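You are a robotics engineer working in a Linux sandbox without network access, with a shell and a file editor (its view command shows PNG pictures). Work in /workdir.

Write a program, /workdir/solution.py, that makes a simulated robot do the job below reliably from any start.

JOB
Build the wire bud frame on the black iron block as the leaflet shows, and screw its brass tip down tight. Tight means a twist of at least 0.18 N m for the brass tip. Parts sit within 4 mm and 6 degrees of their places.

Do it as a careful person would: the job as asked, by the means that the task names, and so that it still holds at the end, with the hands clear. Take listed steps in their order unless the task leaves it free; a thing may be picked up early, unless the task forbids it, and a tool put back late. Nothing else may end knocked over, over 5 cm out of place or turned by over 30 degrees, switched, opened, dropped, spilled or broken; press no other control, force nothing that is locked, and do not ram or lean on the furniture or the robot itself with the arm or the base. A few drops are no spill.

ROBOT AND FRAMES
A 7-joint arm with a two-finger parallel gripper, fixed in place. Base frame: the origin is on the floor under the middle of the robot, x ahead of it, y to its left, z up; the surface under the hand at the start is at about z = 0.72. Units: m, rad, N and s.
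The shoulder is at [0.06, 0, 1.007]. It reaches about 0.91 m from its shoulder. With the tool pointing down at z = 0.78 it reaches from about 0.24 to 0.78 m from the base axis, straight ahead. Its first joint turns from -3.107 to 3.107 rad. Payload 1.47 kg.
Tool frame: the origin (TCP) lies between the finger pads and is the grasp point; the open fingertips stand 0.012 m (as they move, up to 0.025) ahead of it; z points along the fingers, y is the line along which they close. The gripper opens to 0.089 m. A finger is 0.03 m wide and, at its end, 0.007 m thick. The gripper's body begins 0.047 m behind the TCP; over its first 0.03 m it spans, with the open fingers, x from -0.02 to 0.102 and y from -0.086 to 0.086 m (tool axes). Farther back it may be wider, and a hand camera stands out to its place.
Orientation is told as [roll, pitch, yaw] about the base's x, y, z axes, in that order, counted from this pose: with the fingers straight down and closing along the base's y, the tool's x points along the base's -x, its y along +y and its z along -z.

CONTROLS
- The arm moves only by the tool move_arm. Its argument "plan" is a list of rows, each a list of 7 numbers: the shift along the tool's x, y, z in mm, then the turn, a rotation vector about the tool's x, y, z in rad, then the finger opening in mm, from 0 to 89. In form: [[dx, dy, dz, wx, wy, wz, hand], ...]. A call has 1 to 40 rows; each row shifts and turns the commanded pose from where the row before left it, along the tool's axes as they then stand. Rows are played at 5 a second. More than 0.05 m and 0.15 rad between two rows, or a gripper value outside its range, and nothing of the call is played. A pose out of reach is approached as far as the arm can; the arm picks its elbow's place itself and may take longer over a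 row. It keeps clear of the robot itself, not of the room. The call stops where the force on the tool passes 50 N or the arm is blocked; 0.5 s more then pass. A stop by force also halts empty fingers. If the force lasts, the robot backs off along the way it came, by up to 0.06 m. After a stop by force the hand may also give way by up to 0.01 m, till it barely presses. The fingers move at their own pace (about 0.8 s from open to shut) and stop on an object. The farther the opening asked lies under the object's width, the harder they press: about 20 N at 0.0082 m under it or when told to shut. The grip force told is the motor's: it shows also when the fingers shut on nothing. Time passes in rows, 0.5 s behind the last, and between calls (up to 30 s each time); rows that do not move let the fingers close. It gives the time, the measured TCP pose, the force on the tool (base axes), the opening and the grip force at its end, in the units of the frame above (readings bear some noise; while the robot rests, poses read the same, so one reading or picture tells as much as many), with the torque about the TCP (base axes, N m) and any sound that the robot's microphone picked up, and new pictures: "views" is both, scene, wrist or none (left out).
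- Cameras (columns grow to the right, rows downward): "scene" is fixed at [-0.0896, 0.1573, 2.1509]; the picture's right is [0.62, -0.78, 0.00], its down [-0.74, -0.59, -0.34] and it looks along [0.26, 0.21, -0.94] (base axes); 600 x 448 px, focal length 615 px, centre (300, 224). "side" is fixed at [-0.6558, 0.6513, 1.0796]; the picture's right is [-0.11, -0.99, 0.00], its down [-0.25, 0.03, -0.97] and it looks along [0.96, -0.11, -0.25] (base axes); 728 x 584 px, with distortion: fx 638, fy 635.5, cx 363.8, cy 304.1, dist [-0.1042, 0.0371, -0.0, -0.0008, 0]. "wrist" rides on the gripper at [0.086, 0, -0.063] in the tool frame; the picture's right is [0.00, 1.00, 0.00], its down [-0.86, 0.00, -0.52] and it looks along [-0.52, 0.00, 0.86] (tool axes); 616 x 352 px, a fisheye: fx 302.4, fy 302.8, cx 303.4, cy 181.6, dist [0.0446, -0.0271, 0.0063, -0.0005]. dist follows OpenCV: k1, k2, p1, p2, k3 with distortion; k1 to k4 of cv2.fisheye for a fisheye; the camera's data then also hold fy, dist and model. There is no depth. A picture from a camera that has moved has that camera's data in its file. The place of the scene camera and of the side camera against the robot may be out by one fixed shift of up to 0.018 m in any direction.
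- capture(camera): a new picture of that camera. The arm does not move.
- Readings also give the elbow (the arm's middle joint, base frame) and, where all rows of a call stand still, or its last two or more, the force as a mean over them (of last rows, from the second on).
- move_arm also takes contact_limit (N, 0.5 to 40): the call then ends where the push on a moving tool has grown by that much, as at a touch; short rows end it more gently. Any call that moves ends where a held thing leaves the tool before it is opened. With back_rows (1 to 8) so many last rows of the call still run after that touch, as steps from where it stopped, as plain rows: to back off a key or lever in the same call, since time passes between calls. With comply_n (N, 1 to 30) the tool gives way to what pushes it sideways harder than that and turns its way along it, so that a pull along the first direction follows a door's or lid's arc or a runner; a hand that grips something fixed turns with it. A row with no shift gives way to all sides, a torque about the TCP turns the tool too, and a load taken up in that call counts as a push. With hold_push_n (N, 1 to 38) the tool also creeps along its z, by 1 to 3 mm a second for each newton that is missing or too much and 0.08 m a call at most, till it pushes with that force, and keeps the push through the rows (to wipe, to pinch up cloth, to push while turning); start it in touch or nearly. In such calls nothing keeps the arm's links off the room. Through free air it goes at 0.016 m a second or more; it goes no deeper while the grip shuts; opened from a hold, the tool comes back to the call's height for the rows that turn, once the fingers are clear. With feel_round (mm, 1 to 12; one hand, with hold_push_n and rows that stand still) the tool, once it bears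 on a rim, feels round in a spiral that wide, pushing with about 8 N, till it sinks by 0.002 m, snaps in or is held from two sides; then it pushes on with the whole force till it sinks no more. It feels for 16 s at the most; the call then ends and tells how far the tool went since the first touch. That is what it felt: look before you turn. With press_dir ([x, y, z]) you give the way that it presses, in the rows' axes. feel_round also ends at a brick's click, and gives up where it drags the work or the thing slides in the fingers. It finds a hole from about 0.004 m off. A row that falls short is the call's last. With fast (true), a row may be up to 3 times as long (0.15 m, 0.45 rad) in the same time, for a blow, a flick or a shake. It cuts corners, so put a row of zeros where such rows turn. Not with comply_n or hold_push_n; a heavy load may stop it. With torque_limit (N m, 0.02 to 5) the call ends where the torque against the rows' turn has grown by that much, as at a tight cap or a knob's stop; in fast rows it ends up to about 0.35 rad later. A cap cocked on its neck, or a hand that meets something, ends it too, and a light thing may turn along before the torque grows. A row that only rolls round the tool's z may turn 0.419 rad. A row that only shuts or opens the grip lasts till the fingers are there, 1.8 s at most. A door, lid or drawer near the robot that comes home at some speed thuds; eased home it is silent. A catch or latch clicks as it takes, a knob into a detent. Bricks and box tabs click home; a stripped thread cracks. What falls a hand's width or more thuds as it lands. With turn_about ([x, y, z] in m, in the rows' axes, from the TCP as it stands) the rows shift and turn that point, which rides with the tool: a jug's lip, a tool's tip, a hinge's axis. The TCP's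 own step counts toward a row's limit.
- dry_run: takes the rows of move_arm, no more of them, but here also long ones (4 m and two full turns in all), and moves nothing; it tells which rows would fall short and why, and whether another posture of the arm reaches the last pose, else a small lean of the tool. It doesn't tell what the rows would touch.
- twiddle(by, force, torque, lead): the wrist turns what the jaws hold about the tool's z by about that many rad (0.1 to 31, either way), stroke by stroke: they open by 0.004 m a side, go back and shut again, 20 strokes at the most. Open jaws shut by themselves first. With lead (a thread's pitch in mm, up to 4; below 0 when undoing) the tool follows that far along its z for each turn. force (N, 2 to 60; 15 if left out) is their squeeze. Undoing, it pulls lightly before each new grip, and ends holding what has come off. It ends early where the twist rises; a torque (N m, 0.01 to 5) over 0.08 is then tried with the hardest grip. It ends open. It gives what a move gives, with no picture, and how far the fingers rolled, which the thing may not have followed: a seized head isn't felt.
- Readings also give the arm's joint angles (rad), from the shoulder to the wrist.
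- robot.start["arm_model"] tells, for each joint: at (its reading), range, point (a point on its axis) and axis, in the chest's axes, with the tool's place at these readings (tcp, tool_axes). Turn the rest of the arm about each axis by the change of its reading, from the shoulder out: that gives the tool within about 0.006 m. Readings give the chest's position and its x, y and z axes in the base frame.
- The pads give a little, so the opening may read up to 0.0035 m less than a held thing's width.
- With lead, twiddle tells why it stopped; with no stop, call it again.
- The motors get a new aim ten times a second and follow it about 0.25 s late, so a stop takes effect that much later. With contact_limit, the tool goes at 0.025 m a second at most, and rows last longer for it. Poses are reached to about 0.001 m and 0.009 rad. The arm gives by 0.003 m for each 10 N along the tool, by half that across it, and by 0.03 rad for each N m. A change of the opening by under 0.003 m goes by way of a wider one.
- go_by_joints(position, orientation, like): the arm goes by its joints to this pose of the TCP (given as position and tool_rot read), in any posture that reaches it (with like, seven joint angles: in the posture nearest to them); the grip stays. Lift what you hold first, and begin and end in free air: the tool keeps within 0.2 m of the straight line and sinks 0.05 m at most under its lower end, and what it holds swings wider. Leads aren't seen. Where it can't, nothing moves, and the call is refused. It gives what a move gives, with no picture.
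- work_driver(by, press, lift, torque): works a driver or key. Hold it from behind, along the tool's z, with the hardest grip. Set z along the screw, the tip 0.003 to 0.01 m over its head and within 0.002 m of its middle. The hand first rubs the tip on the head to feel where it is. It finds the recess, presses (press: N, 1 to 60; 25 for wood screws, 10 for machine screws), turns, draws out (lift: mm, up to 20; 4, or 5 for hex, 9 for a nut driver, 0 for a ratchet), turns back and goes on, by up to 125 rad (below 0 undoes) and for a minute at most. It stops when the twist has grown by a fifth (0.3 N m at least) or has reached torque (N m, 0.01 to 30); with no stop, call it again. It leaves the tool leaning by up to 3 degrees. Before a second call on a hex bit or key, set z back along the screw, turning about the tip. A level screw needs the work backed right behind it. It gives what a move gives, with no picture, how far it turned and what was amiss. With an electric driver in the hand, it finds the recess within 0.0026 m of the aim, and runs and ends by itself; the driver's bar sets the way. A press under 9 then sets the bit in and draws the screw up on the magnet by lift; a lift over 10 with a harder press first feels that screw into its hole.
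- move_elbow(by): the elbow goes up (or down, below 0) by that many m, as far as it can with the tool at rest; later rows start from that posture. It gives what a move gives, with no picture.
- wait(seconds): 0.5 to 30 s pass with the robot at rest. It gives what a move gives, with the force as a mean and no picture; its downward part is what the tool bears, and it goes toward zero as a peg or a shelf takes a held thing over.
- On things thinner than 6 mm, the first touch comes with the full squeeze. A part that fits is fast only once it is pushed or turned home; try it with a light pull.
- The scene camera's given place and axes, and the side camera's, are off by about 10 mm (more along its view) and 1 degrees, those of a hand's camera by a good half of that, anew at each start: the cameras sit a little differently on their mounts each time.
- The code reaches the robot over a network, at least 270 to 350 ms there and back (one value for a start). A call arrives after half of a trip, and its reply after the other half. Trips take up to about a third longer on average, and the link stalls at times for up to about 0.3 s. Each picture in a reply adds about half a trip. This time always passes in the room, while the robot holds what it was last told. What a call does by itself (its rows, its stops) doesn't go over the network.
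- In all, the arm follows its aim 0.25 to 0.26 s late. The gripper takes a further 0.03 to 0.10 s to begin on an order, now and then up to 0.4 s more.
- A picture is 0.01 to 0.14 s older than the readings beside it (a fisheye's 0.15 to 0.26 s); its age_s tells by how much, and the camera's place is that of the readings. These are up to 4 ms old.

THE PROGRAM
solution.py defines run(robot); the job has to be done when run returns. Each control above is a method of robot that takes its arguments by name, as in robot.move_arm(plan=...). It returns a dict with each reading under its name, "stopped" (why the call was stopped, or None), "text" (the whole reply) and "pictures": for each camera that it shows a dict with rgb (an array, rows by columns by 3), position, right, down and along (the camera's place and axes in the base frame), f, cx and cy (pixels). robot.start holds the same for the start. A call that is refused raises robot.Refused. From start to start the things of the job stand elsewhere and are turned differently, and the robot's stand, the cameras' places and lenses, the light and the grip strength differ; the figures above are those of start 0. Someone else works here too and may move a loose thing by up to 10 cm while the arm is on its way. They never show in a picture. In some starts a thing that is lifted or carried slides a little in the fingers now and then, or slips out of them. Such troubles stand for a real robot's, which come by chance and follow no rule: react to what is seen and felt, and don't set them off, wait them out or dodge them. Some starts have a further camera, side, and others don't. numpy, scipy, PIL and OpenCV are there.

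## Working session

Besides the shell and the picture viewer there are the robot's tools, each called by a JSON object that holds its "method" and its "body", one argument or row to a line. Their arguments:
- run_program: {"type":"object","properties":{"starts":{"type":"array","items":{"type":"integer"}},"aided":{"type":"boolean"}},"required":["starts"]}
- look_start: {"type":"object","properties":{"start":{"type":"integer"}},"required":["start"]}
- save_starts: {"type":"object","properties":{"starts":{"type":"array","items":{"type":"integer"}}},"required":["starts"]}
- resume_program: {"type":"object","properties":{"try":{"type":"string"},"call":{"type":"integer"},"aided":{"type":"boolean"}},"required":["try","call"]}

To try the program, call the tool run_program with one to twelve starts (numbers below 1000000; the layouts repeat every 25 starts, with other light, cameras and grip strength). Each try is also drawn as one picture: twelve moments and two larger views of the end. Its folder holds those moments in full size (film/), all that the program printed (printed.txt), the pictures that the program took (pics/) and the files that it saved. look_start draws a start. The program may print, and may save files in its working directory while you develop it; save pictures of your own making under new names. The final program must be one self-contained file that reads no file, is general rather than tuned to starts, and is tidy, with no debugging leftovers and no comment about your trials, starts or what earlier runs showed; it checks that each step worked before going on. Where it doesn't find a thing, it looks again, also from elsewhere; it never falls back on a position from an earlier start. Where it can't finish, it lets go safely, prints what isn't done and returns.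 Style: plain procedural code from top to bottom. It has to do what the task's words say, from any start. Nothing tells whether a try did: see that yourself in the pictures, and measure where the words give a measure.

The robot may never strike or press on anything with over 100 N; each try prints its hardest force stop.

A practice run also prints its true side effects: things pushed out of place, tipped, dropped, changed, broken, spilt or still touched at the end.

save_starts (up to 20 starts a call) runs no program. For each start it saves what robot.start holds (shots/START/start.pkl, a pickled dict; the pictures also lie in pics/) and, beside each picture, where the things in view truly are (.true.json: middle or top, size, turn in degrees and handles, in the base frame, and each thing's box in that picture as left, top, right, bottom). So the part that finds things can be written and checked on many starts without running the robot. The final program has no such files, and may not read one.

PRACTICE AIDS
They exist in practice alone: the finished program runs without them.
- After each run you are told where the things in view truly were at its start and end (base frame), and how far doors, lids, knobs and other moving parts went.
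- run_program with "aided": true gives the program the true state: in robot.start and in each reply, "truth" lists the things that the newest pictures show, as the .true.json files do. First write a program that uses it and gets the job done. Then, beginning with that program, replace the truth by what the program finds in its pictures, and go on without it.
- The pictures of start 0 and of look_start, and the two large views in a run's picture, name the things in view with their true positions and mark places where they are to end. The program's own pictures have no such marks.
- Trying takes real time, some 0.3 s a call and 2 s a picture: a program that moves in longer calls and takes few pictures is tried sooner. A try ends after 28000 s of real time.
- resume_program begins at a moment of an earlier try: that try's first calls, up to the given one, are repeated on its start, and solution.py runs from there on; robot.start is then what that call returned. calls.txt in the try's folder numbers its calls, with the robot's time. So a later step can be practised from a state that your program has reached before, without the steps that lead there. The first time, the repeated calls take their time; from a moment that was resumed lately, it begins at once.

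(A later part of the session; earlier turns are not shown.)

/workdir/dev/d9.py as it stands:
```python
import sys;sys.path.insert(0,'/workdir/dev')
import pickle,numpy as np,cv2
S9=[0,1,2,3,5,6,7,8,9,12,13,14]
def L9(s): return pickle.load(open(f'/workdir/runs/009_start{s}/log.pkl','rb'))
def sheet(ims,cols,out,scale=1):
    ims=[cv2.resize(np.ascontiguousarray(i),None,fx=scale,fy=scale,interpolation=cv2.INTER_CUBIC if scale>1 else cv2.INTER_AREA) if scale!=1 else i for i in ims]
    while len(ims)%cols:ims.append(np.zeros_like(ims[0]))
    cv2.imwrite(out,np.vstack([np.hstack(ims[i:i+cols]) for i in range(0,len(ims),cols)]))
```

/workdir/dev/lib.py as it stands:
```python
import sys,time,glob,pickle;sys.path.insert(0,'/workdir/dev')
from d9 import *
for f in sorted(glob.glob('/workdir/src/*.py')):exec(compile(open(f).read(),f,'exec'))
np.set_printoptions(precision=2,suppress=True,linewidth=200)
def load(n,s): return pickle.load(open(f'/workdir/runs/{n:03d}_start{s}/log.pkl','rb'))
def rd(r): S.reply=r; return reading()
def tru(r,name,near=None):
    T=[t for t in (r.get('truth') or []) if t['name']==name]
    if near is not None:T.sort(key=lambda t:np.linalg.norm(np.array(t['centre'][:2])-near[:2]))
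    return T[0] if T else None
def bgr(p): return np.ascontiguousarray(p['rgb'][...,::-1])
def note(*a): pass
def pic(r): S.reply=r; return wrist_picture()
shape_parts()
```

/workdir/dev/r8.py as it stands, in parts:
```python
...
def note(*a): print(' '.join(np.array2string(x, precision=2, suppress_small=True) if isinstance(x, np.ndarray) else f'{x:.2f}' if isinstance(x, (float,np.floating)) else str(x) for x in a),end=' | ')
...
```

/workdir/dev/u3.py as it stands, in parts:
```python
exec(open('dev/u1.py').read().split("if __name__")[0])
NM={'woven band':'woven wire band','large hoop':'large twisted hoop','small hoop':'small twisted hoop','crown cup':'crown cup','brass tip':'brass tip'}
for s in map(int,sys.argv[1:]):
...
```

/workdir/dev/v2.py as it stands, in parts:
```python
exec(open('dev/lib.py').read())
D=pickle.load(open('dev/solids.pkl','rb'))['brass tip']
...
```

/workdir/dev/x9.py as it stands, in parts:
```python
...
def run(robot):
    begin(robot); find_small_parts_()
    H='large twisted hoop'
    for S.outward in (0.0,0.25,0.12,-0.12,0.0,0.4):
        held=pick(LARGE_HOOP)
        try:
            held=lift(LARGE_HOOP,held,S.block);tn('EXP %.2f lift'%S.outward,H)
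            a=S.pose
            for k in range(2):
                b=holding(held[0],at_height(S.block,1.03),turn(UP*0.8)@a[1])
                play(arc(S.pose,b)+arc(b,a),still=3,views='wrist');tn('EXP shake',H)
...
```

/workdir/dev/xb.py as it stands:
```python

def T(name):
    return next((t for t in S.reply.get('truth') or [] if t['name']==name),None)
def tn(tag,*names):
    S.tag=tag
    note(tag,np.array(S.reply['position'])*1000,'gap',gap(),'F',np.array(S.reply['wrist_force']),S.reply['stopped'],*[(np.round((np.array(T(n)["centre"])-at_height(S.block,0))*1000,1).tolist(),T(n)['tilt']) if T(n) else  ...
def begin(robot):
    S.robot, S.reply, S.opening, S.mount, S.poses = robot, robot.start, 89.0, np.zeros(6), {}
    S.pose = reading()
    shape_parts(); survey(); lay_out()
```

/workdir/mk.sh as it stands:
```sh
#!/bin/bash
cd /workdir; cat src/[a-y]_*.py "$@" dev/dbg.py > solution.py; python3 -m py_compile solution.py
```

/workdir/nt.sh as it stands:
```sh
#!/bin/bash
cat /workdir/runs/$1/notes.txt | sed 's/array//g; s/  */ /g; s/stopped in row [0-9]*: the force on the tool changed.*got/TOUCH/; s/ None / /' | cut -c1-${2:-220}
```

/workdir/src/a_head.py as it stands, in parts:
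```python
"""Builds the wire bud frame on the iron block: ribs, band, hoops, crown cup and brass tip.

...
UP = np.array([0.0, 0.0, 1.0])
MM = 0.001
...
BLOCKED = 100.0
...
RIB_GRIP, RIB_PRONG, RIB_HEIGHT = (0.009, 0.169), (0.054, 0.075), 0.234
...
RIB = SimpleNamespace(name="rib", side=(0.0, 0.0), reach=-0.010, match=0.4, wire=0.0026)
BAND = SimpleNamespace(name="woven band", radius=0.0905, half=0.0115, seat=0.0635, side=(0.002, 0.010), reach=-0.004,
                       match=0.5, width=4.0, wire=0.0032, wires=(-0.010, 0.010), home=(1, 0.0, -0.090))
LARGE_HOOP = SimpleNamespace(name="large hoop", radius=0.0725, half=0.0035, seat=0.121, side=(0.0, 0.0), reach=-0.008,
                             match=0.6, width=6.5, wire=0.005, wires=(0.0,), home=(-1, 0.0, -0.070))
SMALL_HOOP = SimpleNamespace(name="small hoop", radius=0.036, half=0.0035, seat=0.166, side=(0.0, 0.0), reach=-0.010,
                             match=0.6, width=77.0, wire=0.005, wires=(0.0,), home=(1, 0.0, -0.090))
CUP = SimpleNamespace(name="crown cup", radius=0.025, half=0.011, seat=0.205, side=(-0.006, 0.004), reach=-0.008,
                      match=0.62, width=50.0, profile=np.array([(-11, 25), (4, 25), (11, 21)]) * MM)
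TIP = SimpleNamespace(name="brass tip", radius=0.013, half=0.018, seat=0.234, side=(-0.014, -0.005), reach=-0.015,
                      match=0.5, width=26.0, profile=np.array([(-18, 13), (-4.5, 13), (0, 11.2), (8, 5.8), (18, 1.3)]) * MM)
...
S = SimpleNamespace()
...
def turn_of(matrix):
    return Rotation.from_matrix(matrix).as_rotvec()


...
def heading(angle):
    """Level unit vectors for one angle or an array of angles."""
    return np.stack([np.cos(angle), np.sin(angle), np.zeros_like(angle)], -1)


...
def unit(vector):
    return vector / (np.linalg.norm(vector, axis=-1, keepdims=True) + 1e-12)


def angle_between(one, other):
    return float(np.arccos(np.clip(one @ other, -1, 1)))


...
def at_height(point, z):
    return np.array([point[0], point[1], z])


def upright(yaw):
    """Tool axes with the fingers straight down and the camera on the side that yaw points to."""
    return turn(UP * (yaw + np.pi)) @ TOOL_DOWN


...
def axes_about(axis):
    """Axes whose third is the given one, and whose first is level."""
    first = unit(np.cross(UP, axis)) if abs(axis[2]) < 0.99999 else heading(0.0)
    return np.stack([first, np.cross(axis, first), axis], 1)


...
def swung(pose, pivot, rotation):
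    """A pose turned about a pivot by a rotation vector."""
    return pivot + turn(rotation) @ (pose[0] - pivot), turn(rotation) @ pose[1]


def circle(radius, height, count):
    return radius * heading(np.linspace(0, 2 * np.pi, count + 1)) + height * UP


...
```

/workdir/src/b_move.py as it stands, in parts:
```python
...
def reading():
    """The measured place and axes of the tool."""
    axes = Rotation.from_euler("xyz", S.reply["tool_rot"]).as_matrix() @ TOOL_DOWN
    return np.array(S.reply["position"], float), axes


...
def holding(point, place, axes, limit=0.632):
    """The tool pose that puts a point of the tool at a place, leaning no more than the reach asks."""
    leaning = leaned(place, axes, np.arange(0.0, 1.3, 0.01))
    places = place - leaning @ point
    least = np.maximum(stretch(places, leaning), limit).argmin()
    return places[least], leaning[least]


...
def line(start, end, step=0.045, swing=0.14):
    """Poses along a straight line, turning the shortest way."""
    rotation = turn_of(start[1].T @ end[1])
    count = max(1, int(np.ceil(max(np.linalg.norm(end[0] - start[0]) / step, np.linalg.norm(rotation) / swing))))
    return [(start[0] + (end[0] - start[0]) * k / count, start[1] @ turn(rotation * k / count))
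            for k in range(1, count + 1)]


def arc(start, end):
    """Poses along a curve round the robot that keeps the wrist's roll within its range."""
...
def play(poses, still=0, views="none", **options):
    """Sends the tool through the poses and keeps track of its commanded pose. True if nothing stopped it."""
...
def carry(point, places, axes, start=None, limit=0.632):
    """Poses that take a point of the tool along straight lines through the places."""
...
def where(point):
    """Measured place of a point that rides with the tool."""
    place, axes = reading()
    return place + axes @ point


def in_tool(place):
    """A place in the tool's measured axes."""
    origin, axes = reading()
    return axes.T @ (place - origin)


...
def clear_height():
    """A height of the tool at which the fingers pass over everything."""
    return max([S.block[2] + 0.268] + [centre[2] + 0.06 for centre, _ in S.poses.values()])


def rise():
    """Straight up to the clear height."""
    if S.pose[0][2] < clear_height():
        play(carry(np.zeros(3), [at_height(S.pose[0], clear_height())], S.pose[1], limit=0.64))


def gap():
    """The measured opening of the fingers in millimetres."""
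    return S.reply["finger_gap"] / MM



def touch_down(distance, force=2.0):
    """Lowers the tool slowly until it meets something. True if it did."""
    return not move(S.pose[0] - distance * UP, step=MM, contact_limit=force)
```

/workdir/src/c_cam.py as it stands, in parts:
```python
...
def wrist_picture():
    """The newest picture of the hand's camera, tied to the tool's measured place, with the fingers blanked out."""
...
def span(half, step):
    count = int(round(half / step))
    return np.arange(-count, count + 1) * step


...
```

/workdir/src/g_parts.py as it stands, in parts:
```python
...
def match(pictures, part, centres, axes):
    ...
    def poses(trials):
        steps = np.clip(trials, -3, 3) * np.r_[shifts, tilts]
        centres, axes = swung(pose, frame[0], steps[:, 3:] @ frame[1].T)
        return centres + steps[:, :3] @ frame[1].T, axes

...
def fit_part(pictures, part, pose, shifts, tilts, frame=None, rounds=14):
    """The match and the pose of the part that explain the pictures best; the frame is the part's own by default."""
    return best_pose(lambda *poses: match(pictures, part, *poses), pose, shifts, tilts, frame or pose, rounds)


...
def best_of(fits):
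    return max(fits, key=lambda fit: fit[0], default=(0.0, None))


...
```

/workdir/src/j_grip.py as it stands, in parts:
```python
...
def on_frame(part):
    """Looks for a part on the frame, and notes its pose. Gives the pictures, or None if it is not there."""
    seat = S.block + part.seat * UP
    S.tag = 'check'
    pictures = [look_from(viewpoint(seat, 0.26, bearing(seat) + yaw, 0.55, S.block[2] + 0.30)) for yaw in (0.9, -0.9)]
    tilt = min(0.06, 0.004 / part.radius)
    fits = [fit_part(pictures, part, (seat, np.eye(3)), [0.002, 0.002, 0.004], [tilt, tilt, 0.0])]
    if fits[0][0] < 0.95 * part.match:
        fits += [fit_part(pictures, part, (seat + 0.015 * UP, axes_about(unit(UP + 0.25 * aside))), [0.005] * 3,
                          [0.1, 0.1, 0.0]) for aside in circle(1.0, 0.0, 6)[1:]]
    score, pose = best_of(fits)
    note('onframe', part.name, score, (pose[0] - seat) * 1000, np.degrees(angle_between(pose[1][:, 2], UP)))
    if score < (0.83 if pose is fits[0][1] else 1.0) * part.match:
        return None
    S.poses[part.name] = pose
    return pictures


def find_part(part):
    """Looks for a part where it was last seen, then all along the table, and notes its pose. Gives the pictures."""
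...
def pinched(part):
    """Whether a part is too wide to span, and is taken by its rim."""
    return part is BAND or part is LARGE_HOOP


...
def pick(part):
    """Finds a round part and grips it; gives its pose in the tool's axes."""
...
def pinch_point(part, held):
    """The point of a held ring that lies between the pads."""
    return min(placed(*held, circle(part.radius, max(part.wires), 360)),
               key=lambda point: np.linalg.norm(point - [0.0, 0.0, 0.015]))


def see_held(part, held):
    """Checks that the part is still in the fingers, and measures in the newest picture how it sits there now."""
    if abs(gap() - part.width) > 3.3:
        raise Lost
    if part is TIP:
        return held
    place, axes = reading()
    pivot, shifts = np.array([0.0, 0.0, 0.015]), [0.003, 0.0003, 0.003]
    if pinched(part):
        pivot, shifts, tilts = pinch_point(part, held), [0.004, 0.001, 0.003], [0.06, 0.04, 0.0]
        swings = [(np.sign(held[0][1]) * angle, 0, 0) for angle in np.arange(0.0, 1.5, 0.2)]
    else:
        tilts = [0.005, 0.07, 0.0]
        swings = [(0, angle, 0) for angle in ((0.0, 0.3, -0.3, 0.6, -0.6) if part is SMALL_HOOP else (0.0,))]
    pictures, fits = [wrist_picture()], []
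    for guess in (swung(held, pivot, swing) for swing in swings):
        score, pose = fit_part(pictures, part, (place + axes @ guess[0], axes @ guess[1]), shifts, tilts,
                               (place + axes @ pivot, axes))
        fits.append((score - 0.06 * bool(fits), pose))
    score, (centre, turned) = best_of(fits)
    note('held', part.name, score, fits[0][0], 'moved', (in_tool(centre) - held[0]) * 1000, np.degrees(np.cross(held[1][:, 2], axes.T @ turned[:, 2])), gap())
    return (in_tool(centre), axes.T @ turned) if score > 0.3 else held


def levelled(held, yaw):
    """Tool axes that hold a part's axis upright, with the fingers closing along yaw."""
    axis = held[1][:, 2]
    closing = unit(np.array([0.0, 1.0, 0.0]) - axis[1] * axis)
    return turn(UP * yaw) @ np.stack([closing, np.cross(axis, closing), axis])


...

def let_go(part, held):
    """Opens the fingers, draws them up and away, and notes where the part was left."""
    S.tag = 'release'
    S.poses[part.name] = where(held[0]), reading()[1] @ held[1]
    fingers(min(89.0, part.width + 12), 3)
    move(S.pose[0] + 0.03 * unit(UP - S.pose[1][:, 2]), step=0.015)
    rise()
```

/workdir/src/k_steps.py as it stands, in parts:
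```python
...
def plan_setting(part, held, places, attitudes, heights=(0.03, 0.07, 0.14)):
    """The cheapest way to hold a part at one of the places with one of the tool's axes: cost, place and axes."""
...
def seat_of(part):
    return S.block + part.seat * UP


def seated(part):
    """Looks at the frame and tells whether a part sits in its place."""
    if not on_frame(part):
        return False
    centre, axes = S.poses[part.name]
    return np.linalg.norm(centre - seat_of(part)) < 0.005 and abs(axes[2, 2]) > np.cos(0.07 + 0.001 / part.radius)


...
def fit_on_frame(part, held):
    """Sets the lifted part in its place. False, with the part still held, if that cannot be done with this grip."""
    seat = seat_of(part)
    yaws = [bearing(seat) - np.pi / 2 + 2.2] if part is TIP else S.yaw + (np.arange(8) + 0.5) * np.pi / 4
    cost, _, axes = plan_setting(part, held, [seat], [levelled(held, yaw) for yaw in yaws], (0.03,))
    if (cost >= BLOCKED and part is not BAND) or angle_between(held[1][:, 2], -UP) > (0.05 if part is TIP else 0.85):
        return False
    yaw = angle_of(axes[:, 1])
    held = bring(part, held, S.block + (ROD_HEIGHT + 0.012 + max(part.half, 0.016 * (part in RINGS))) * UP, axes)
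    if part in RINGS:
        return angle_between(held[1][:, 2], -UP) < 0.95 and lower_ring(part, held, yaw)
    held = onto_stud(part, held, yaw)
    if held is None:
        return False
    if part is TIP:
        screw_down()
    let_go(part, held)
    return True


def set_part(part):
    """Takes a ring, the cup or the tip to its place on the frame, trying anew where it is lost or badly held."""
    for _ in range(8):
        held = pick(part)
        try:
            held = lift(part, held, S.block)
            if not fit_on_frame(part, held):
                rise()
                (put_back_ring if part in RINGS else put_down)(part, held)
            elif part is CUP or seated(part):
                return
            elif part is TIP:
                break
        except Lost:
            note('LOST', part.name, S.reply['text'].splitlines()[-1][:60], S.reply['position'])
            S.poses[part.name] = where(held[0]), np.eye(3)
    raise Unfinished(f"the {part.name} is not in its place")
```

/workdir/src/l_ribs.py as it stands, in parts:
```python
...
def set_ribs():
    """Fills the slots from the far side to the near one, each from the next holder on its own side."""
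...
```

```bash
cd /workdir && cat > dev/v4.py <<'EOF'
exec(open('dev/lib.py').read())
import re,os
nm,tn={'L':('large hoop','large twisted hoop'),'B':('woven band','woven wire band'),'C':('crown cup','crown cup')}[sys.argv[1]]
for d in sorted(glob.glob(sys.argv[2])):
    L=pickle.load(open(d+'/log.pkl','rb'))
    o=[]
    for l in open(d+'/notes.txt'):
        m=re.match(r'\[(\d+)\|\d+\] held '+nm+r' (\S+) (\S+) moved \[(.*?)\] \[(.*?)\]',l)
        if m:
            r=L[int(m[1])-1];t=tru(r,tn); 
            if not t: continue
            dd=np.array(m[5].split(),float)
            o.append(f"{m[2][1:4]}/{m[3][1:4]} d{dd[0]:.0f},{dd[1]:.0f} m{np.linalg.norm(np.array(m[4].split(),float)):.0f} T{t['tilt']}")
    if o:print(d[5:].replace('start',''),' | '.join(o))
EOF
for p in L B C; do python3 dev/v4.py $p 'runs/025_start*'; done
```

```text
025_100 .70/.70 d0,-1 m5 T0 | .65/.65 d0,0 m1 T1
025_101 .67/.67 d-1,-1 m5 T0 | .70/.70 d0,-1 m1 T1
025_102 .69/.69 d1,1 m3 T0 | .69/.69 d-0,-0 m1 T2
025_106 .67/.67 d1,-1 m4 T0 | .67/.67 d-0,0 m2 T1
025_108 .71/.71 d0,-0 m2 T0 | .69/.69 d-1,-0 m1 T1
025_111 .70/.70 d-0,-0 m2 T0 | .66/.66 d1,-1 m1 T0
025_112 .69/.69 d2,-1 m2 T0 | .66/.66 d-2,0 m2 T2
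025_113 .75/.75 d-1,0 m1 T0 | .65/.65 d1,-0 m1 T1
025_115 .67/.67 d-1,-0 m1 T1 | .59/.59 d1,-1 m2 T0
025_116 .69/.69 d1,-1 m4 T0 | .60/.60 d0,1 m3 T2
025_100 .59/.59 d0,-0 m3 T1 | .54/.54 d-0,-0 m1 T0
025_101 .49/.49 d-1,-0 m5 T1 | .50/.50 d0,-1 m2 T1
025_102 .49/.49 d0,0 m1 T1 | .47/.47 d1,-1 m1 T1
025_106 .53/.53 d1,-1 m3 T1 | .51/.51 d-0,0 m1 T1
025_108 .51/.51 d1,-0 m1 T0 | .53/.53 d-1,-0 m2 T0
025_111 .57/.57 d1,-0 m2 T1 | .52/.52 d-0,-1 m1 T0
025_112 .57/.57 d-0,-1 m3 T1 | .61/.61 d1,1 m2 T1
025_113 .56/.56 d1,-0 m1 T1 | .53/.53 d-1,-1 m2 T0
025_115 .53/.53 d1,-1 m2 T1 | .54/.54 d-1,0 m2 T1 | .55/.55 d-0,-0 m0 T1
025_116 .51/.51 d1,-0 m0 T1 | .48/.48 d0,0 m0 T0
025_100 .62/.62 d0,-0 m1 T0 | .69/.69 d-0,-0 m0 T0
025_101 .65/.65 d0,-1 m1 T0 | .67/.67 d0,2 m2 T1 | .65/.65 d0,-1 m1 T1 | .67/.67 d-0,1 m0 T1
025_106 .80/.80 d0,0 m2 T0 | .85/.85 d0,-1 m1 T0
025_108 .78/.78 d-0,1 m2 T12 | .66/.66 d-0,-1 m1 T1
025_111 .49/.49 d0,-3 m5 T0 | .46/.46 d-0,1 m2 T3 | .50/.50 d0,1 m3 T2
025_112 .70/.70 d0,-1 m1 T13 | .84/.84 d-0,5 m3 T5
025_113 .74/.74 d-0,1 m1 T10 | .53/.53 d0,-0 m0 T1
025_115 .63/.63 d0,0 m1 T8 | .51/.51 d-0,-0 m1 T1
```

```bash
cd /workdir && python3 - <<'EOF'
def sub(p,a,b,n=1):
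    s=open(p).read(); assert s.count(a)>=1,(p,a); open(p,'w').write(s.replace(a,b))
sub('src/b_move.py','''    """Straight up to the clear height."""
    if S.pose[0][2] < clear_height():
        play(''','''    """Straight up to the clear height; a move that is cut short is taken up again."""
    for _ in range(3):
        if S.pose[0][2] < clear_height() - MM:
            play(''')
sub('src/b_move.py','''MM



def touch_down''','''MM


def touch_down''')
s=open('src/j_grip.py').read()
a=s.index('    place, axes = reading()\n    pivot, shifts = np.array([0.0, 0.0, 0.015])');b=s.index('def levelled')
s=s[:a]+'''    place, axes = reading()
    pivot, shifts, tilts, swings = np.array([0.0, 0.0, 0.015]), [0.003, 0.0003, 0.003], [0.005, 0.07, 0.0], []
    if pinched(part):
        pivot, shifts, tilts = pinch_point(part, held), [0.004, 0.001, 0.003], [0.06, 0.04, 0.0]
        swings = [(np.sign(held[0][1]) * angle, 0, 0) for angle in np.arange(0.2, 1.5, 0.2)]
    elif part is SMALL_HOOP:
        tilts, swings = [0.0] * 3, [(0, angle, 0) for angle in span(0.9, 0.15)]

    def fit(swing):
        centre, turned = swung(held, pivot, swing)
        return fit_part([picture], part, (place + axes @ centre, axes @ turned), shifts, tilts,
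                        (place + axes @ pivot, axes))

    picture = wrist_picture()
    fits = [fit(np.zeros(3))]
    if fits[0][0] < 0.8 * part.match:
        fits += [(score - 0.06, pose) for score, pose in map(fit, swings)]
    score, (centre, turned) = best_of(fits)
    note('held', part.name, score, fits[0][0], 'moved', (in_tool(centre) - held[0]) * 1000, np.degrees(np.cross(held[1][:, 2], axes.T @ turned[:, 2])), gap())
    return (in_tool(centre), axes.T @ turned) if score > 0.3 else held


'''+s[b:]
a=s.index('    tilt = min(0.06, 0.004 / part.radius)');b=s.index("    note('onframe'")
s=s[:a]+'''    tilt = 0.02 if part is SMALL_HOOP else min(0.06, 0.004 / part.radius)
    fits = [fit_part(pictures, part, (seat, np.eye(3)), [0.002, 0.002, 0.004], [tilt, tilt, 0.0])]
    if fits[0][0] < 0.95 * part.match:
        fits += [fit_part(pictures, part, (seat + 0.015 * UP, axes_about(unit(UP + 0.25 * aside))), [0.005] * 3,
                          [0.1, 0.1, 0.0]) for aside in circle(1.0, 0.0, 6)[1:]]
    score, pose = best_of(fits)
'''+s[b:]
open('src/j_grip.py','w').write(s)
sub('src/k_steps.py','''plan_setting(part, held, [seat], [levelled(held, yaw) for yaw in yaws], (0.03,))
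    if (cost >= BLOCKED and part is not BAND) or angle_between(held[1][:, 2], -UP) > (0.05 if part is TIP else 0.85):
        return False''','''plan_setting(part, held, [seat + 0.008 * UP], [levelled(held, yaw) for yaw in yaws], (0.03,))
    lean = angle_between(held[1][:, 2], -UP)
    if lean > 0.05 if part is TIP else lean > 0.85 or (cost >= BLOCKED and part is not BAND):
        return False''')
sub('src/k_steps.py','''    for _ in range(8):
        held = pick(part)''','''    for _ in range(12):
        held = pick(part)''')
sub('src/k_steps.py','''            elif part is CUP or seated(part):
                return''','''            elif part is CUP or seated(part):
                S.poses[part.name] = seat_of(part), np.eye(3)
                return''')
sub('src/k_steps.py','''            S.poses[part.name] = where(held[0]), np.eye(3)
''','''            let_go(part, held)
''')
EOF
grep -n "def let_go" -A9 src/j_grip.py
```

```text
311:def let_go(part, held):
312-    """Opens the fingers, draws them up and away, and notes where the part was left."""
313-    S.tag = 'release'
314-    S.poses[part.name] = where(held[0]), reading()[1] @ held[1]
315-    fingers(min(89.0, part.width + 12), 3)
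316-    move(S.pose[0] + 0.03 * unit(UP - S.pose[1][:, 2]), step=0.015)
317-    rise()
```

```bash
cd /workdir && grep -h -E '\] held (large|woven)' runs/0{19,20,21,22,23}_start*/notes.txt | sed 's/  */ /g; s/\[ /[/g' | awk '$5!=$6' | cut -c1-120 | head -30
```

```text
[139|414] held large hoop 0.531 0.351 moved [-3.88 58.63 56.2 ] [-51.92 -0.26 -0.04] 5.400
[112|444] held large hoop 0.577 0.317 moved [-1.96 -49.8 44.82] [46.06 0.17 0.17] 5.200
[111|432] held large hoop 0.472 0.350 moved [-3.8 59.49 43.58] [-51.34 0.2 0.03] 5.300
[164|482] held large hoop 0.607 0.436 moved [-0.47 29.52 41.01] [-37.82 0.51 -1.03] 6.500
```

```bash
cd /workdir && cat > dev/x11.py <<'EOF'

def find_small_parts():
    for part in (CUP, TIP):
        if part.name not in S.poses:
            find_part(part)
_carry_rib=carry_rib
X=SimpleNamespace(n=0)
def carry_rib(foot, stand):
    X.n+=1
    if X.n not in X.drops: return _carry_rib(foot,stand)
    beside = stand.foot + stand.depth * UP + 0.025 * heading(stand.yaw)
    high = S.block[2] + RIB_HEIGHT + 0.011
    S.tag = 'lift'
    poses = line(S.pose, (S.pose[0] + 0.024 * UP, S.pose[1]), 0.008)
    poses += carry(foot, [at_height(where(foot), high)], S.pose[1], poses[-1])
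    poses += arc(poses[-1], holding(foot, at_height(beside, high), upright(stand.yaw)))
    poses += carry(foot, [beside + 0.040 * UP], upright(stand.yaw), poses[-1], 0.64)
    poses = [step for pair in zip([S.pose, *poses], poses) for step in line(*pair, 0.0495, 0.149)]
    k=int(X.rng.integers(5,min(22,len(poses)-3)))
    trail=[S.pose]+poses[:k+2]
    plan = [[*(a[1].T @ (b[0] - a[0]) / MM), *turn_of(a[1].T @ b[1]), 0.0 if i<k else 10.0] for i,(a, b) in enumerate(zip(trail, trail[1:]))]
    S.reply=S.robot.move_arm(plan=np.array(plan,float).tolist(),views='none'); S.pose=reading(); S.opening=10.0
    play([],3,views='wrist')
    note('DROP',X.n,k,len(poses))
    raise Lost
def run(robot):
    X.rng=np.random.default_rng(int(robot.start['pictures']['wrist']['rgb'].sum()))
    first=int(X.rng.integers(1,7)); X.drops={first,first+int(X.rng.integers(2,5))}
    try:
        begin(robot); set_ribs(); print('done')
    except Unfinished as t:
        note('UNFINISHED',t); print(t)
EOF
./mk.sh dev/xb.py dev/x11.py
```

```text
(no output)
```

{"method": "run_program", "body": {
  "starts": [128,129,132,134,135,142,144,145],
  "aided": true
}}

```text
start 128: the program ran to its end; ended at 1362 s after 542 calls; force stops 0; side effects: none; picture: runs/026_start128/film.png
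truly, at the start (base frame, m): iron block middle [0.298, 0.452, 0.848], turned -138.0 degrees; wire rib middle [0.23, 0.587, 0.846], turned 45.0 degrees; wire rib middle [0.2, 0.616, 0.846], turned 45.0 degrees; wire rib middle [0.171, 0.646, 0.846], turned 45.0 degrees; wire rib middle [0.141, 0.676, 0.846], turned 45.0 degrees; wire rib middle [0.41, 0.385, 0.846], turned 45.0 degrees; wire rib middle [0.44, 0.355, 0.846], turned 45.0 degrees; wire rib middle [0.469, 0.325, 0.846], turned 45.0 degrees; wire rib middle [0.499, 0.295, 0.846], turned 45.0 degrees; woven wire band middle [0.064, 0.765, 0.74], turned -45.0 degrees; large twisted hoop middle [0.587, 0.218, 0.744], turned -45.0 degrees; small twisted hoop middle [0.064, 0.765, 0.744], turned -45.0 degrees; crown cup middle [0.507, 0.455, 0.738], turned 151.0 degrees; brass tip middle [0.763, 0.152, 0.738], turned 43.0 degrees; parts board middle [0.127, 0.701, 0.733], turned -45.0 degrees; long piece of binding wire middle [0.328, 0.674, 0.721]
truly, at the end (base frame, m): iron block middle [0.308, 0.448, 0.848], turned -135.0 degrees; wire rib middle [0.305, 0.503, 0.843], turned 90.0 degrees; wire rib middle [0.2, 0.616, 0.846], turned 45.0 degrees; wire rib middle [0.224, 0.433, 0.748], turned -118.0 degrees; wire rib middle [0.536, 0.361, 0.73], turned -130.0 degrees; wire rib middle [0.345, 0.489, 0.843], turned 45.0 degrees; wire rib middle [0.363, 0.445, 0.843], turned 0.0 degrees; wire rib middle [0.501, 0.3, 0.858], turned 34.0 degrees; wire rib middle [0.507, 0.287, 0.846], turned 45.0 degrees; woven wire band middle [0.064, 0.765, 0.74], turned -45.0 degrees; large twisted hoop middle [0.587, 0.218, 0.744], turned -45.0 degrees; small twisted hoop middle [0.064, 0.765, 0.744], turned -45.0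 degrees; crown cup middle [0.507, 0.455, 0.738], turned 151.0 degrees; brass tip middle [0.763, 0.152, 0.738], turned 43.0 degrees; long piece of binding wire middle [0.328, 0.674, 0.721]; leaflet middle [0.488, 0.735, 0.853], turned -52.0 degrees
a rib does not stand upright

start 129: the program ran to its end; ended at 448 s after 105 calls; force stops 0; side effects: none; picture: runs/026_start129/film.png
truly, at the start (base frame, m): iron block middle [0.594, 0.02, 0.848], turned -90.0 degrees; wire rib middle [0.551, 0.169, 0.846], turned -2.0 degrees; wire rib middle [0.553, 0.211, 0.846], turned -2.0 degrees; wire rib middle [0.554, 0.253, 0.846], turned -2.0 degrees; wire rib middle [0.556, 0.295, 0.846], turned -2.0 degrees; wire rib middle [0.563, -0.11, 0.846], turned -1.0 degrees; wire rib middle [0.563, -0.152, 0.846], turned -1.0 degrees; wire rib middle [0.562, -0.194, 0.846], turned -1.0 degrees; wire rib middle [0.561, -0.236, 0.846], turned -1.0 degrees; woven wire band middle [0.568, 0.412, 0.74], turned -92.0 degrees; large twisted hoop middle [0.567, -0.352, 0.744], turned -91.0 degrees; small twisted hoop middle [0.568, 0.412, 0.744], turned -92.0 degrees; crown cup middle [0.58, -0.528, 0.731], turned -71.0 degrees; brass tip middle [0.46, -0.533, 0.738], turned 49.0 degrees; long piece of binding wire middle [0.709, 0.145, 0.721]
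truly, at the end (base frame, m): iron block middle [0.594, 0.02, 0.848], turned -90.0 degrees; wire rib middle [0.633, 0.059, 0.843], turned 45.0 degrees; wire rib middle [0.594, 0.075, 0.843], turned 90.0 degrees; wire rib middle [0.554, 0.253, 0.846], turned -2.0 degrees; wire rib middle [0.556, 0.295, 0.846], turned -2.0 degrees; wire rib middle [0.649, 0.02, 0.843], turned 0.0 degrees; wire rib middle [0.752, -0.083, 0.774], turned -90.0 degrees; wire rib middle [0.562, -0.194, 0.846], turned -1.0 degrees; wire rib middle [0.561, -0.236, 0.846], turned -1.0 degrees; woven wire band middle [0.568, 0.412, 0.74], turned -92.0 degrees; large twisted hoop middle [0.567, -0.352, 0.744], turned -91.0 degrees; small twisted hoop middle [0.568, 0.412, 0.744], turned -92.0 degrees; crown cup middle [0.58, -0.528, 0.731], turned -71.0 degrees; brass tip middle [0.46, -0.533, 0.738], turned 49.0 degrees; parts board middle [0.565, 0.322, 0.733], turned -92.0 degrees; long piece of binding wire middle [0.709, 0.145, 0.721]
truly, parts that move: straight wire end tip turns from 0 (shut) to 178 (open) degrees: -0 at the start, -0 to -0 on the way, -0 at the end
a rib has fallen and was not found

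start 132: the program ran to its end; ended at 718 s after 222 calls; force stops 0; side effects: none; picture: runs/026_start132/film.png
truly, at the start (base frame, m): iron block middle [0.656, -0.031, 0.848], turned -96.0 degrees; wire rib middle [0.621, 0.106, 0.846], turned 0.0 degrees; wire rib middle [0.621, 0.148, 0.846], turned 0.0 degrees; wire rib middle [0.621, 0.19, 0.846], turned 0.0 degrees; wire rib middle [0.621, 0.232, 0.846], turned 0.0 degrees; wire rib middle [0.621, -0.168, 0.846], turned 0.0 degrees; wire rib middle [0.621, -0.21, 0.846], turned 0.0 degrees; wire rib middle [0.621, -0.252, 0.846], turned 0.0 degrees; wire rib middle [0.621, -0.294, 0.846], turned 0.0 degrees; woven wire band middle [0.629, 0.35, 0.74], turned -90.0 degrees; large twisted hoop middle [0.629, -0.41, 0.744], turned -90.0 degrees; small twisted hoop middle [0.629, 0.35, 0.744], turned -90.0 degrees; crown cup middle [0.599, -0.588, 0.731], turned 56.0 degrees; brass tip middle [0.591, -0.513, 0.747], turned 5.0 degrees; parts board middle [0.629, 0.26, 0.733], turned -90.0 degrees
truly, at the end (base frame, m): iron block middle [0.656, -0.031, 0.848], turned -96.0 degrees; wire rib middle [0.699, 0.004, 0.843], turned 39.0 degrees; wire rib middle [0.614, -0.066, 0.843], turned -141.0 degrees; wire rib middle [0.662, 0.024, 0.843], turned 84.0 degrees; wire rib middle [0.622, 0.012, 0.843], turned 129.0 degrees; wire rib middle [0.711, -0.037, 0.843], turned -6.0 degrees; wire rib middle [0.691, -0.073, 0.843], turned -51.0 degrees; wire rib middle [0.651, -0.085, 0.843], turned -96.0 degrees; wire rib middle [0.601, -0.026, 0.843], turned 174.0 degrees; woven wire band middle [0.629, 0.35, 0.74], turned -90.0 degrees; large twisted hoop middle [0.629, -0.41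, 0.744], turned -90.0 degrees; small twisted hoop middle [0.629, 0.35, 0.744], turned -90.0 degrees; crown cup middle [0.599, -0.588, 0.731], turned 56.0 degrees; brass tip middle [0.591, -0.513, 0.747], turned 5.0 degrees; leaflet middle [0.87, 0.012, 0.853], turned -91.0 degrees; long piece of binding wire middle [0.759, 0.095, 0.721]
done

start 134: the program ran to its end; ended at 1983 s after 652 calls; force stops 0; side effects: none; picture: runs/026_start134/film.png
truly, at the start (base frame, m): iron block middle [0.393, 0.474, 0.848], turned -38.0 degrees; wire rib middle [0.276, 0.584, 0.846], turned 46.0 degrees; wire rib middle [0.246, 0.614, 0.846], turned 46.0 degrees; wire rib middle [0.215, 0.643, 0.846], turned 46.0 degrees; wire rib middle [0.185, 0.672, 0.846], turned 46.0 degrees; wire rib middle [0.487, 0.391, 0.846], turned 45.0 degrees; wire rib middle [0.517, 0.362, 0.846], turned 45.0 degrees; wire rib middle [0.546, 0.332, 0.846], turned 45.0 degrees; wire rib middle [0.576, 0.302, 0.846], turned 45.0 degrees; woven wire band middle [0.106, 0.759, 0.74], turned -44.0 degrees; large twisted hoop middle [0.664, 0.225, 0.744], turned -45.0 degrees; small twisted hoop middle [0.106, 0.759, 0.744], turned -44.0 degrees; crown cup middle [0.519, 0.198, 0.735], turned 129.0 degrees; brass tip middle [0.567, 0.141, 0.738], turned 134.0 degrees; parts board middle [0.607, 0.282, 0.733], turned -45.0 degrees
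truly, at the end (base frame, m): iron block middle [0.393, 0.474, 0.848], turned -38.0 degrees; wire rib middle [0.387, 0.529, 0.843], turned 97.0 degrees; wire rib middle [0.35, 0.508, 0.843], turned 142.0 degrees; wire rib middle [0.436, 0.44, 0.843], turned -38.0 degrees; wire rib middle [0.359, 0.431, 0.843], turned -128.0 degrees; wire rib middle [0.427, 0.517, 0.843], turned 52.0 degrees; wire rib middle [0.4, 0.42, 0.843], turned -83.0 degrees; wire rib middle [0.448, 0.48, 0.843], turned 7.0 degrees; wire rib middle [0.338, 0.471, 0.843], turned -173.0 degrees; woven wire band middle [0.106, 0.759, 0.74], turned -44.0 degrees; large twisted hoop middle [0.664, 0.225, 0.744], turned -45.0 degrees; small twisted hoop middle [0.106, 0.759, 0.744], turned -44.0 degrees; crown cup middle [0.517, 0.196, 0.735], turned 129.0 degrees; brass tip middle [0.567, 0.141, 0.738], turned 134.0 degrees; parts board middle [0.607, 0.281, 0.733], turned -45.0 degrees; long piece of binding wire middle [0.399, 0.674, 0.721]
done

start 135: the program ran to its end; ended at 898 s after 292 calls; force stops 0; side effects: none; picture: runs/026_start135/film.png
truly, at the start (base frame, m): iron block middle [0.571, 0.017, 0.848], turned -16.0 degrees; wire rib middle [0.567, 0.16, 0.846], turned -2.0 degrees; wire rib middle [0.568, 0.202, 0.846], turned -2.0 degrees; wire rib middle [0.57, 0.244, 0.846], turned -2.0 degrees; wire rib middle [0.571, 0.286, 0.846], turned -2.0 degrees; wire rib middle [0.578, -0.142, 0.846], turned -2.0 degrees; wire rib middle [0.577, -0.184, 0.846], turned -2.0 degrees; wire rib middle [0.575, -0.226, 0.846], turned -2.0 degrees; wire rib middle [0.574, -0.268, 0.846], turned -2.0 degrees; woven wire band middle [0.584, 0.403, 0.74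], turned -92.0 degrees; large twisted hoop middle [0.578, -0.385, 0.744], turned -92.0 degrees; small twisted hoop middle [0.584, 0.403, 0.744], turned -92.0 degrees; crown cup middle [0.569, -0.511, 0.736], turned -64.0 degrees; brass tip middle [0.504, -0.181, 0.747], turned 171.0 degrees; parts board middle [0.58, 0.313, 0.733], turned -92.0 degrees; long piece of binding wire middle [0.709, 0.145, 0.721]
truly, at the end (base frame, m): iron block middle [0.571, 0.017, 0.848], turned -16.0 degrees; wire rib middle [0.619, 0.044, 0.843], turned 29.0 degrees; wire rib middle [0.586, 0.07, 0.843], turned 74.0 degrees; wire rib middle [0.57, 0.244, 0.846], turned -2.0 degrees; wire rib middle [0.571, 0.286, 0.846], turned -2.0 degrees; wire rib middle [0.556, -0.036, 0.843], turned -106.0 degrees; wire rib middle [0.721, -0.03, 0.723], turned -43.0 degrees; wire rib middle [0.576, -0.225, 0.846], turned -2.0 degrees; wire rib middle [0.574, -0.267, 0.846], turned -2.0 degrees; woven wire band middle [0.584, 0.403, 0.74], turned -92.0 degrees; large twisted hoop middle [0.578, -0.385, 0.744], turned -92.0 degrees; small twisted hoop middle [0.584, 0.403, 0.744], turned -92.0 degrees; crown cup middle [0.569, -0.511, 0.736], turned -63.0 degrees; brass tip middle [0.504, -0.181, 0.747], turned 171.0 degrees; wire S-hook middle [0.76, -0.26, 0.722], turned 25.0 degrees; kinked length of wire middle [0.855, -0.187, 0.721]
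a rib has fallen where the hand cannot take it

start 142: the program ran to its end; ended at 600 s after 232 calls; force stops 0; side effects: none; picture: runs/026_start142/film.png
truly, at the start (base frame, m): iron block middle [0.592, 0.025, 0.848], turned -93.0 degrees; wire rib middle [0.576, 0.161, 0.846], turned 5.0 degrees; wire rib middle [0.573, 0.202, 0.846], turned 5.0 degrees; wire rib middle [0.569, 0.244, 0.846], turned 5.0 degrees; wire rib middle [0.566, 0.286, 0.846], turned 5.0 degrees; wire rib middle [0.578, -0.126, 0.846], turned -1.0 degrees; wire rib middle [0.578, -0.168, 0.846], turned -1.0 degrees; wire rib middle [0.577, -0.21, 0.846], turned -1.0 degrees; wire rib middle [0.577, -0.252, 0.846], turned -1.0 degrees; woven wire band middle [0.565, 0.404, 0.74], turned -85.0 degrees; large twisted hoop middle [0.583, -0.369, 0.744], turned -91.0 degrees; small twisted hoop middle [0.565, 0.404, 0.744], turned -85.0 degrees; crown cup middle [0.51, -0.494, 0.736], turned -102.0 degrees; brass tip middle [0.673, -0.191, 0.747], turned -12.0 degrees; parts board middle [0.572, 0.314, 0.733], turned -85.0 degrees
truly, at the end (base frame, m): iron block middle [0.592, 0.025, 0.848], turned -93.0 degrees; wire rib middle [0.633, 0.062, 0.843], turned 42.0 degrees; wire rib middle [0.633, 0.222, 0.73], turned -174.0 degrees; wire rib middle [0.564, 0.238, 0.846], turned 3.0 degrees; wire rib middle [0.561, 0.291, 0.846], turned 3.0 degrees; wire rib middle [0.647, 0.022, 0.843], turned -3.0 degrees; wire rib middle [0.578, -0.168, 0.846], turned -1.0 degrees; wire rib middle [0.577, -0.21, 0.846], turned -1.0 degrees; wire rib middle [0.577, -0.252, 0.846], turned -1.0 degrees; woven wire band middle [0.562, 0.407, 0.74], turned -86.0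 degrees; large twisted hoop middle [0.583, -0.369, 0.744], turned -91.0 degrees; small twisted hoop middle [0.562, 0.406, 0.744], turned -86.0 degrees; crown cup middle [0.51, -0.494, 0.736], turned -102.0 degrees; brass tip middle [0.673, -0.191, 0.747], turned -12.0 degrees; parts board middle [0.567, 0.317, 0.733], turned -87.0 degrees; long piece of binding wire middle [0.709, 0.145, 0.721]
a rib does not stand upright

start 144: the program ran to its end; ended at 833 s after 273 calls; force stops 0; side effects: none; picture: runs/026_start144/film.png
truly, at the start (base frame, m): iron block middle [0.666, 0.063, 0.848], turned -97.0 degrees; wire rib middle [0.604, 0.225, 0.846], turned 0.0 degrees; wire rib middle [0.604, 0.267, 0.846], turned 0.0 degrees; wire rib middle [0.604, 0.309, 0.846], turned 0.0 degrees; wire rib middle [0.605, 0.351, 0.846], turned 0.0 degrees; wire rib middle [0.621, -0.068, 0.846], turned 0.0 degrees; wire rib middle [0.621, -0.11, 0.846], turned 0.0 degrees; wire rib middle [0.621, -0.152, 0.846], turned 0.0 degrees; wire rib middle [0.621, -0.194, 0.846], turned 0.0 degrees; woven wire band middle [0.613, 0.468, 0.74], turned -90.0 degrees; large twisted hoop middle [0.629, -0.31, 0.744], turned -90.0 degrees; small twisted hoop middle [0.613, 0.468, 0.744], turned -90.0 degrees; crown cup middle [0.74, -0.077, 0.737], turned -63.0 degrees; brass tip middle [0.5, -0.242, 0.738], turned 65.0 degrees
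truly, at the end (base frame, m): iron block middle [0.666, 0.062, 0.848], turned -97.0 degrees; wire rib middle [0.766, 0.28, 0.723], turned 1.0 degrees; wire rib middle [0.604, 0.267, 0.846], turned 0.0 degrees; wire rib middle [0.604, 0.309, 0.846], turned 0.0 degrees; wire rib middle [0.605, 0.351, 0.846], turned 0.0 degrees; wire rib middle [0.621, -0.068, 0.846], turned 0.0 degrees; wire rib middle [0.621, -0.11, 0.846], turned 0.0 degrees; wire rib middle [0.621, -0.152, 0.846], turned 0.0 degrees; wire rib middle [0.621, -0.194, 0.846], turned 0.0 degrees; woven wire band middle [0.613, 0.468, 0.74], turned -90.0 degrees; large twisted hoop middle [0.629, -0.31, 0.744], turned -90.0 degrees; small twisted hoop middle [0.613, 0.468, 0.744], turned -90.0 degrees; crown cup middle [0.74, -0.077, 0.737], turned -63.0 degrees; brass tip middle [0.5, -0.242, 0.738], turned 65.0 degrees; leaflet middle [0.909, 0.15, 0.853], turned -95.0 degrees; long piece of binding wire middle [0.762, 0.194, 0.721]
a rib has fallen where the hand cannot take it

start 145: the program ran to its end; ended at 1647 s after 495 calls; force stops 0; side effects: none; picture: runs/026_start145/film.png
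truly, at the start (base frame, m): iron block middle [0.451, 0.387, 0.848], turned -40.0 degrees; wire rib middle [0.315, 0.492, 0.846], turned 48.0 degrees; wire rib middle [0.284, 0.52, 0.846], turned 48.0 degrees; wire rib middle [0.253, 0.548, 0.846], turned 48.0 degrees; wire rib middle [0.221, 0.576, 0.846], turned 48.0 degrees; wire rib middle [0.522, 0.285, 0.846], turned 45.0 degrees; wire rib middle [0.552, 0.255, 0.846], turned 45.0 degrees; wire rib middle [0.582, 0.226, 0.846], turned 45.0 degrees; wire rib middle [0.611, 0.196, 0.846], turned 45.0 degrees; woven wire band middle [0.139, 0.66, 0.74], turned -42.0 degrees; large twisted hoop middle [0.699, 0.119, 0.744], turned -45.0 degrees; small twisted hoop middle [0.139, 0.66, 0.744], turned -42.0 degrees; crown cup middle [0.845, 0.016, 0.731], turned 84.0 degrees; brass tip middle [0.742, -0.055, 0.738], turned -67.0 degrees; parts board middle [0.206, 0.6, 0.733], turned -42.0 degrees
truly, at the end (base frame, m): iron block middle [0.449, 0.384, 0.848], turned -40.0 degrees; wire rib middle [0.323, 0.562, 0.73], turned -117.0 degrees; wire rib middle [0.485, 0.426, 0.843], turned 50.0 degrees; wire rib middle [0.504, 0.391, 0.843], turned 5.0 degrees; wire rib middle [0.22, 0.577, 0.846], turned 48.0 degrees; wire rib middle [0.522, 0.285, 0.846], turned 45.0 degrees; wire rib middle [0.552, 0.255, 0.846], turned 45.0 degrees; wire rib middle [0.582, 0.226, 0.846], turned 45.0 degrees; wire rib middle [0.611, 0.196, 0.846], turned 45.0 degrees; woven wire band middle [0.139, 0.66, 0.74], turned -42.0 degrees; large twisted hoop middle [0.699, 0.119, 0.744], turned -45.0 degrees; small twisted hoop middle [0.139, 0.66, 0.744], turned -42.0 degrees; crown cup middle [0.845, 0.016, 0.731], turned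 84.0 degrees; brass tip middle [0.742, -0.055, 0.738], turned -67.0 degrees; leaflet middle [0.59, 0.611, 0.853], turned -37.0 degrees; long piece of binding wire middle [0.434, 0.568, 0.721]
not all ribs stand in their slots
```

```bash
cd /workdir && cat > rn.sh <<'EOF'
#!/bin/bash
# recovery notes, compact
./nt.sh $1 ${2:-135} | awk '/DROP|LOST/{c++} c>=1' | grep -v -e '\] look' -e '\] prong' -e '\] probe' -e 'crown' -e 'brass' -e '\] rough' -e '\] LOST chest' | awk '
/\] wide/{w++; lastw=$0; next} /\] depth/{d=$3; if(w){ds=ds" "sprintf("%.0f",d)}; next}
{ if(w){print "   wide x" w " " lastw " depths" substr(ds,1,60); w=0; ds=""}; print}' | sed 's/\.\([0-9]\)[0-9]*\([] ]\)/.\1\2/g' | uniq -f1
EOF
chmod +x rn.sh; ./rn.sh 026_start132; echo; ./rn.sh 026_start144 | head -40
```

```text
[48|129] DROP 3 11 28
[71|208] ribsearch 0.6 [709.3 177.9 757.0] [ 0.0 0.5 -0.8]
[73|231] ribstereo 0.6 [709.2 177.9 757. ] [ 0.0 0.5 -0.8] [0.9 0.2 0.1]
[73|231] plan rib 31.0 cost 5.2 0.8 gap [2.5] lean 0.0 0.5 roll 0.204
[73|231] plan rib 3.0 cost 141.1 23.7 gap [2.5] lean 0.0 1.0 roll -0.165
[73|231] stand 1.2 [622.7 -57.0 725.8] [False, False, False]
[73|231] make room [609. 186.8 728.8]
[89|277] ribstereo 0.3 [708.1 175.4 749.7] [ 0.0 0.2 -0.9] [0.9 0.1 0.0]
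[93|298] ribsearch 0.6 [705.6 180.6 737.4] [-0.1 0.0 -0.9]
[95|322] ribstereo 0.7 [705.7 180.6 737.3 ] [-0.1 0.0 -0.9] [ 0.9 0.3 -0.1]
[95|322] plan rib 31.0 cost 6.5 4.0 gap [2.5] lean 0.2 0.1 roll 0.087
[95|322] stand 4.0 [622.7 -57.0 725.8] [False, False, False]
[95|322] plan rib 31.0 cost 6.5 4.0 gap [2.5] lean 0.2 0.1 roll 0.087
[97|332] hover rib 0.9 [705.9 180.5 737.0] [ 0.9 0.3 -0.1]
[97|332] plan rib 31.0 cost 6.1 4.1 gap [2.5] lean 0.2 0.1 roll 0.089
[98|336] hover rib 0.8 [706.0 180.3 736.9] [ 0.9 0.3 -0.1]
[98|336] plan rib 31.0 cost 6.3 4.0 gap [2.5] lean 0.2 0.1 roll 0.089
[101|344] shut 31.4 [ 0. 1.5 -0.6] [-0.5 -1.2 0.1]
[102|349] heldrib 0.4 [ 0.8 0.4 -1.0] [2.3 0. 1.4] 31.400
[102|349] stand 100.0 []
[103|352] laydown 20.9 15.9 [683.9 160.8 776.9] [-0. -0. -1.] [-1. 0. 0.]
[113|383] ribstereo 0.2 [668.6 146.6 768.3] [ 0.0 0.0 -1. ] [-1. 0.0 -0.0]
[117|404] ribsearch 0.6 [663.3 160.7 744.0] [-0.1 -0. -0.9]
[119|428] ribstereo 0.6 [663.4 160.7 743.6] [-0.1 0. -0.9] [-0.9 -0.0 0.1]
[119|428] plan rib 31.0 cost 7.1 1.2 gap [2.5] lean 0.1 0.2 roll 2.947
[119|428] stand 1.3 [622.7 -57.0 725.8] [False, False, False]
[119|428] plan rib 31.0 cost 7.1 1.2 gap [2.5] lean 0.1 0.2 roll 2.947
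[122|440] hover rib 0.8 [663.3 160.5 743.6 ] [-0.9 -0.0 0.1]
[122|440] plan rib 31.0 cost 6.1 1.2 gap [2.5] lean 0.1 0.2 roll 2.948
[123|444] hover rib 0.8 [663.3 160.5 743.6] [-0.9 -0.0 0.1]
[123|444] plan rib 31.0 cost 6.1 1.2 gap [2.5] lean 0.1 0.2 roll 2.948
[126|452] shut 32.0 [0.1 0.5 0.3] [ 0.5 -0.6 0.3]
[127|457] heldrib 0.4 [ 0.0 -0.4 1.0] [-1.0 -0.1 0.3] 32.000
[127|457] stand 1.5 [622.7 -57.0 725.8] [False, False]
[128|467] heldrib 0.6 [ 0.1 0.0 -0.6] [ 1.0 -0.4 0.4 ] 32.000
   wide x1 [133|478] wide 0 0.0 sag 2.0 depths 25
[146|512] DROP 5 6 24

[17|64] DROP 1 16 23
[36|134] ribsearch 0.6 [772.9 248.7 725.6] [-0.1 0. -0.9]
[38|157] ribstereo 0.7 [773.0 248.8 725.2] [-0.1 -0. -1. ] [ 0.5 0.8 -0.0]
[38|157] plan rib 31.0 cost 23.9 23.3 gap [0.3] lean 0.1 0.0 roll 0.749
[38|157] stand 100.0 []
[38|157] plan rib 31.0 cost 23.9 23.3 gap [0.3] lean 0.1 0.0 roll 0.749
[40|164] hover rib 0.6 [773.0 248.8 725.3 ] [ 0.5 0.8 -0.0]
[40|164] plan rib 31.0 cost 18.2 14.2 gap [0.3] lean 0.4 0.3 roll 0.737
[43|172] hover rib 1.0 [773.0 249.0 725.0] [ 0.5 0.8 -0.0]
[43|172] plan rib 31.0 cost 17.8 14.5 gap [0.3] lean 0.4 0.3 roll 0.738
[45|177] touch [ 5.5 6.8 47.3] [-0.1 -0.1 0. ]
[46|178] MISSED [ 5.5 5.1 48.9] None
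[49|187] ribstereo 0.7 [772.7 249.1 724.9] [-0.0 -0.0 -1. ] [ 0.5 0.8 -0.0]
[49|187] plan rib 31.0 cost 17.1 13.3 gap [0.3] lean 0.4 0.3 roll 0.740
[49|187] stand 100.0 []
[49|187] plan rib 31.0 cost 17.1 13.3 gap [0.3] lean 0.4 0.3 roll 0.740
[51|197] hover rib 1.1 [773.0 249.2 724.6] [ 0.5 0.8 -0.0]
[51|197] plan rib 31.0 cost 17.3 14.4 gap [0.3] lean 0.4 0.3 roll 0.740
[52|201] hover rib 1.1 [773.0 249.2 724.7] [ 0.5 0.8 -0.0]
[52|201] plan rib 31.0 cost 16.4 13.7 gap [0.3] lean 0.4 0.3 roll 0.741
[54|205] touch [ 1.9 8.4 31.2] [-0.1 3.5 0.2]
[55|206] MISSED [ 1.0 10.8 33.5] None
[58|217] ribstereo 0.8 [773.1 249.1 723.6] [-0.0 -0.0 -1. ] [ 0.5 0.8 -0.0]
[58|217] plan rib 31.0 cost 27.0 24.6 gap [2.5] lean 0.1 0.0 roll 0.213
[58|217] stand 100.0 []
[58|217] plan rib 31.0 cost 27.0 24.6 gap [2.5] lean 0.1 0.0 roll 0.213
[60|227] hover rib 1.0 [773.0 249.0 723.9] [ 0.5 0.8 -0.0]
[60|227] plan rib 31.0 cost 25.6 24.1 gap [2.5] lean 0.1 0.0 roll 0.212
[61|231] hover rib 0.9 [773.1 249.2 724.2] [ 0.5 0.8 -0.0]
[61|231] plan rib 31.0 cost 25.4 23.8 gap [2.5] lean 0.1 0.0 roll 0.211
[64|238] shut 33.3 [-0.2 -0.6 -0.4] [0.2 0.1 0.2]
[65|242] heldrib 0.7 [ 0.3 -0.0 -0.6] [ 1.2 -0.7 -0.0] 32.800
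[65|242] stand 100.0 []
[66|245] laydown 32.1 30.6 [757.2 277.8 743.6] [ 0.5 -0. -0.8] [0. 1. 0.]
[76|270] ribstereo 0.8 [763.1 276.5 723.0] [-0.0 0. -1. ] [-0.0 1. 0. ]
[76|270] plan rib 31.0 cost 27.4 26.1 gap [0.3] lean 0.0 0.0 roll -1.801
[76|270] stand 100.0 []
[76|270] plan rib 31.0 cost 27.4 26.1 gap [0.3] lean 0.0 0.0 roll -1.801
[78|278] hover rib 0.7 [762.9 276.3 721.7] [-0.0 1. -0.0]
[78|278] plan rib 31.0 cost 27.1 26.1 gap [0.3] lean 0.0 0.0 roll -1.805
```

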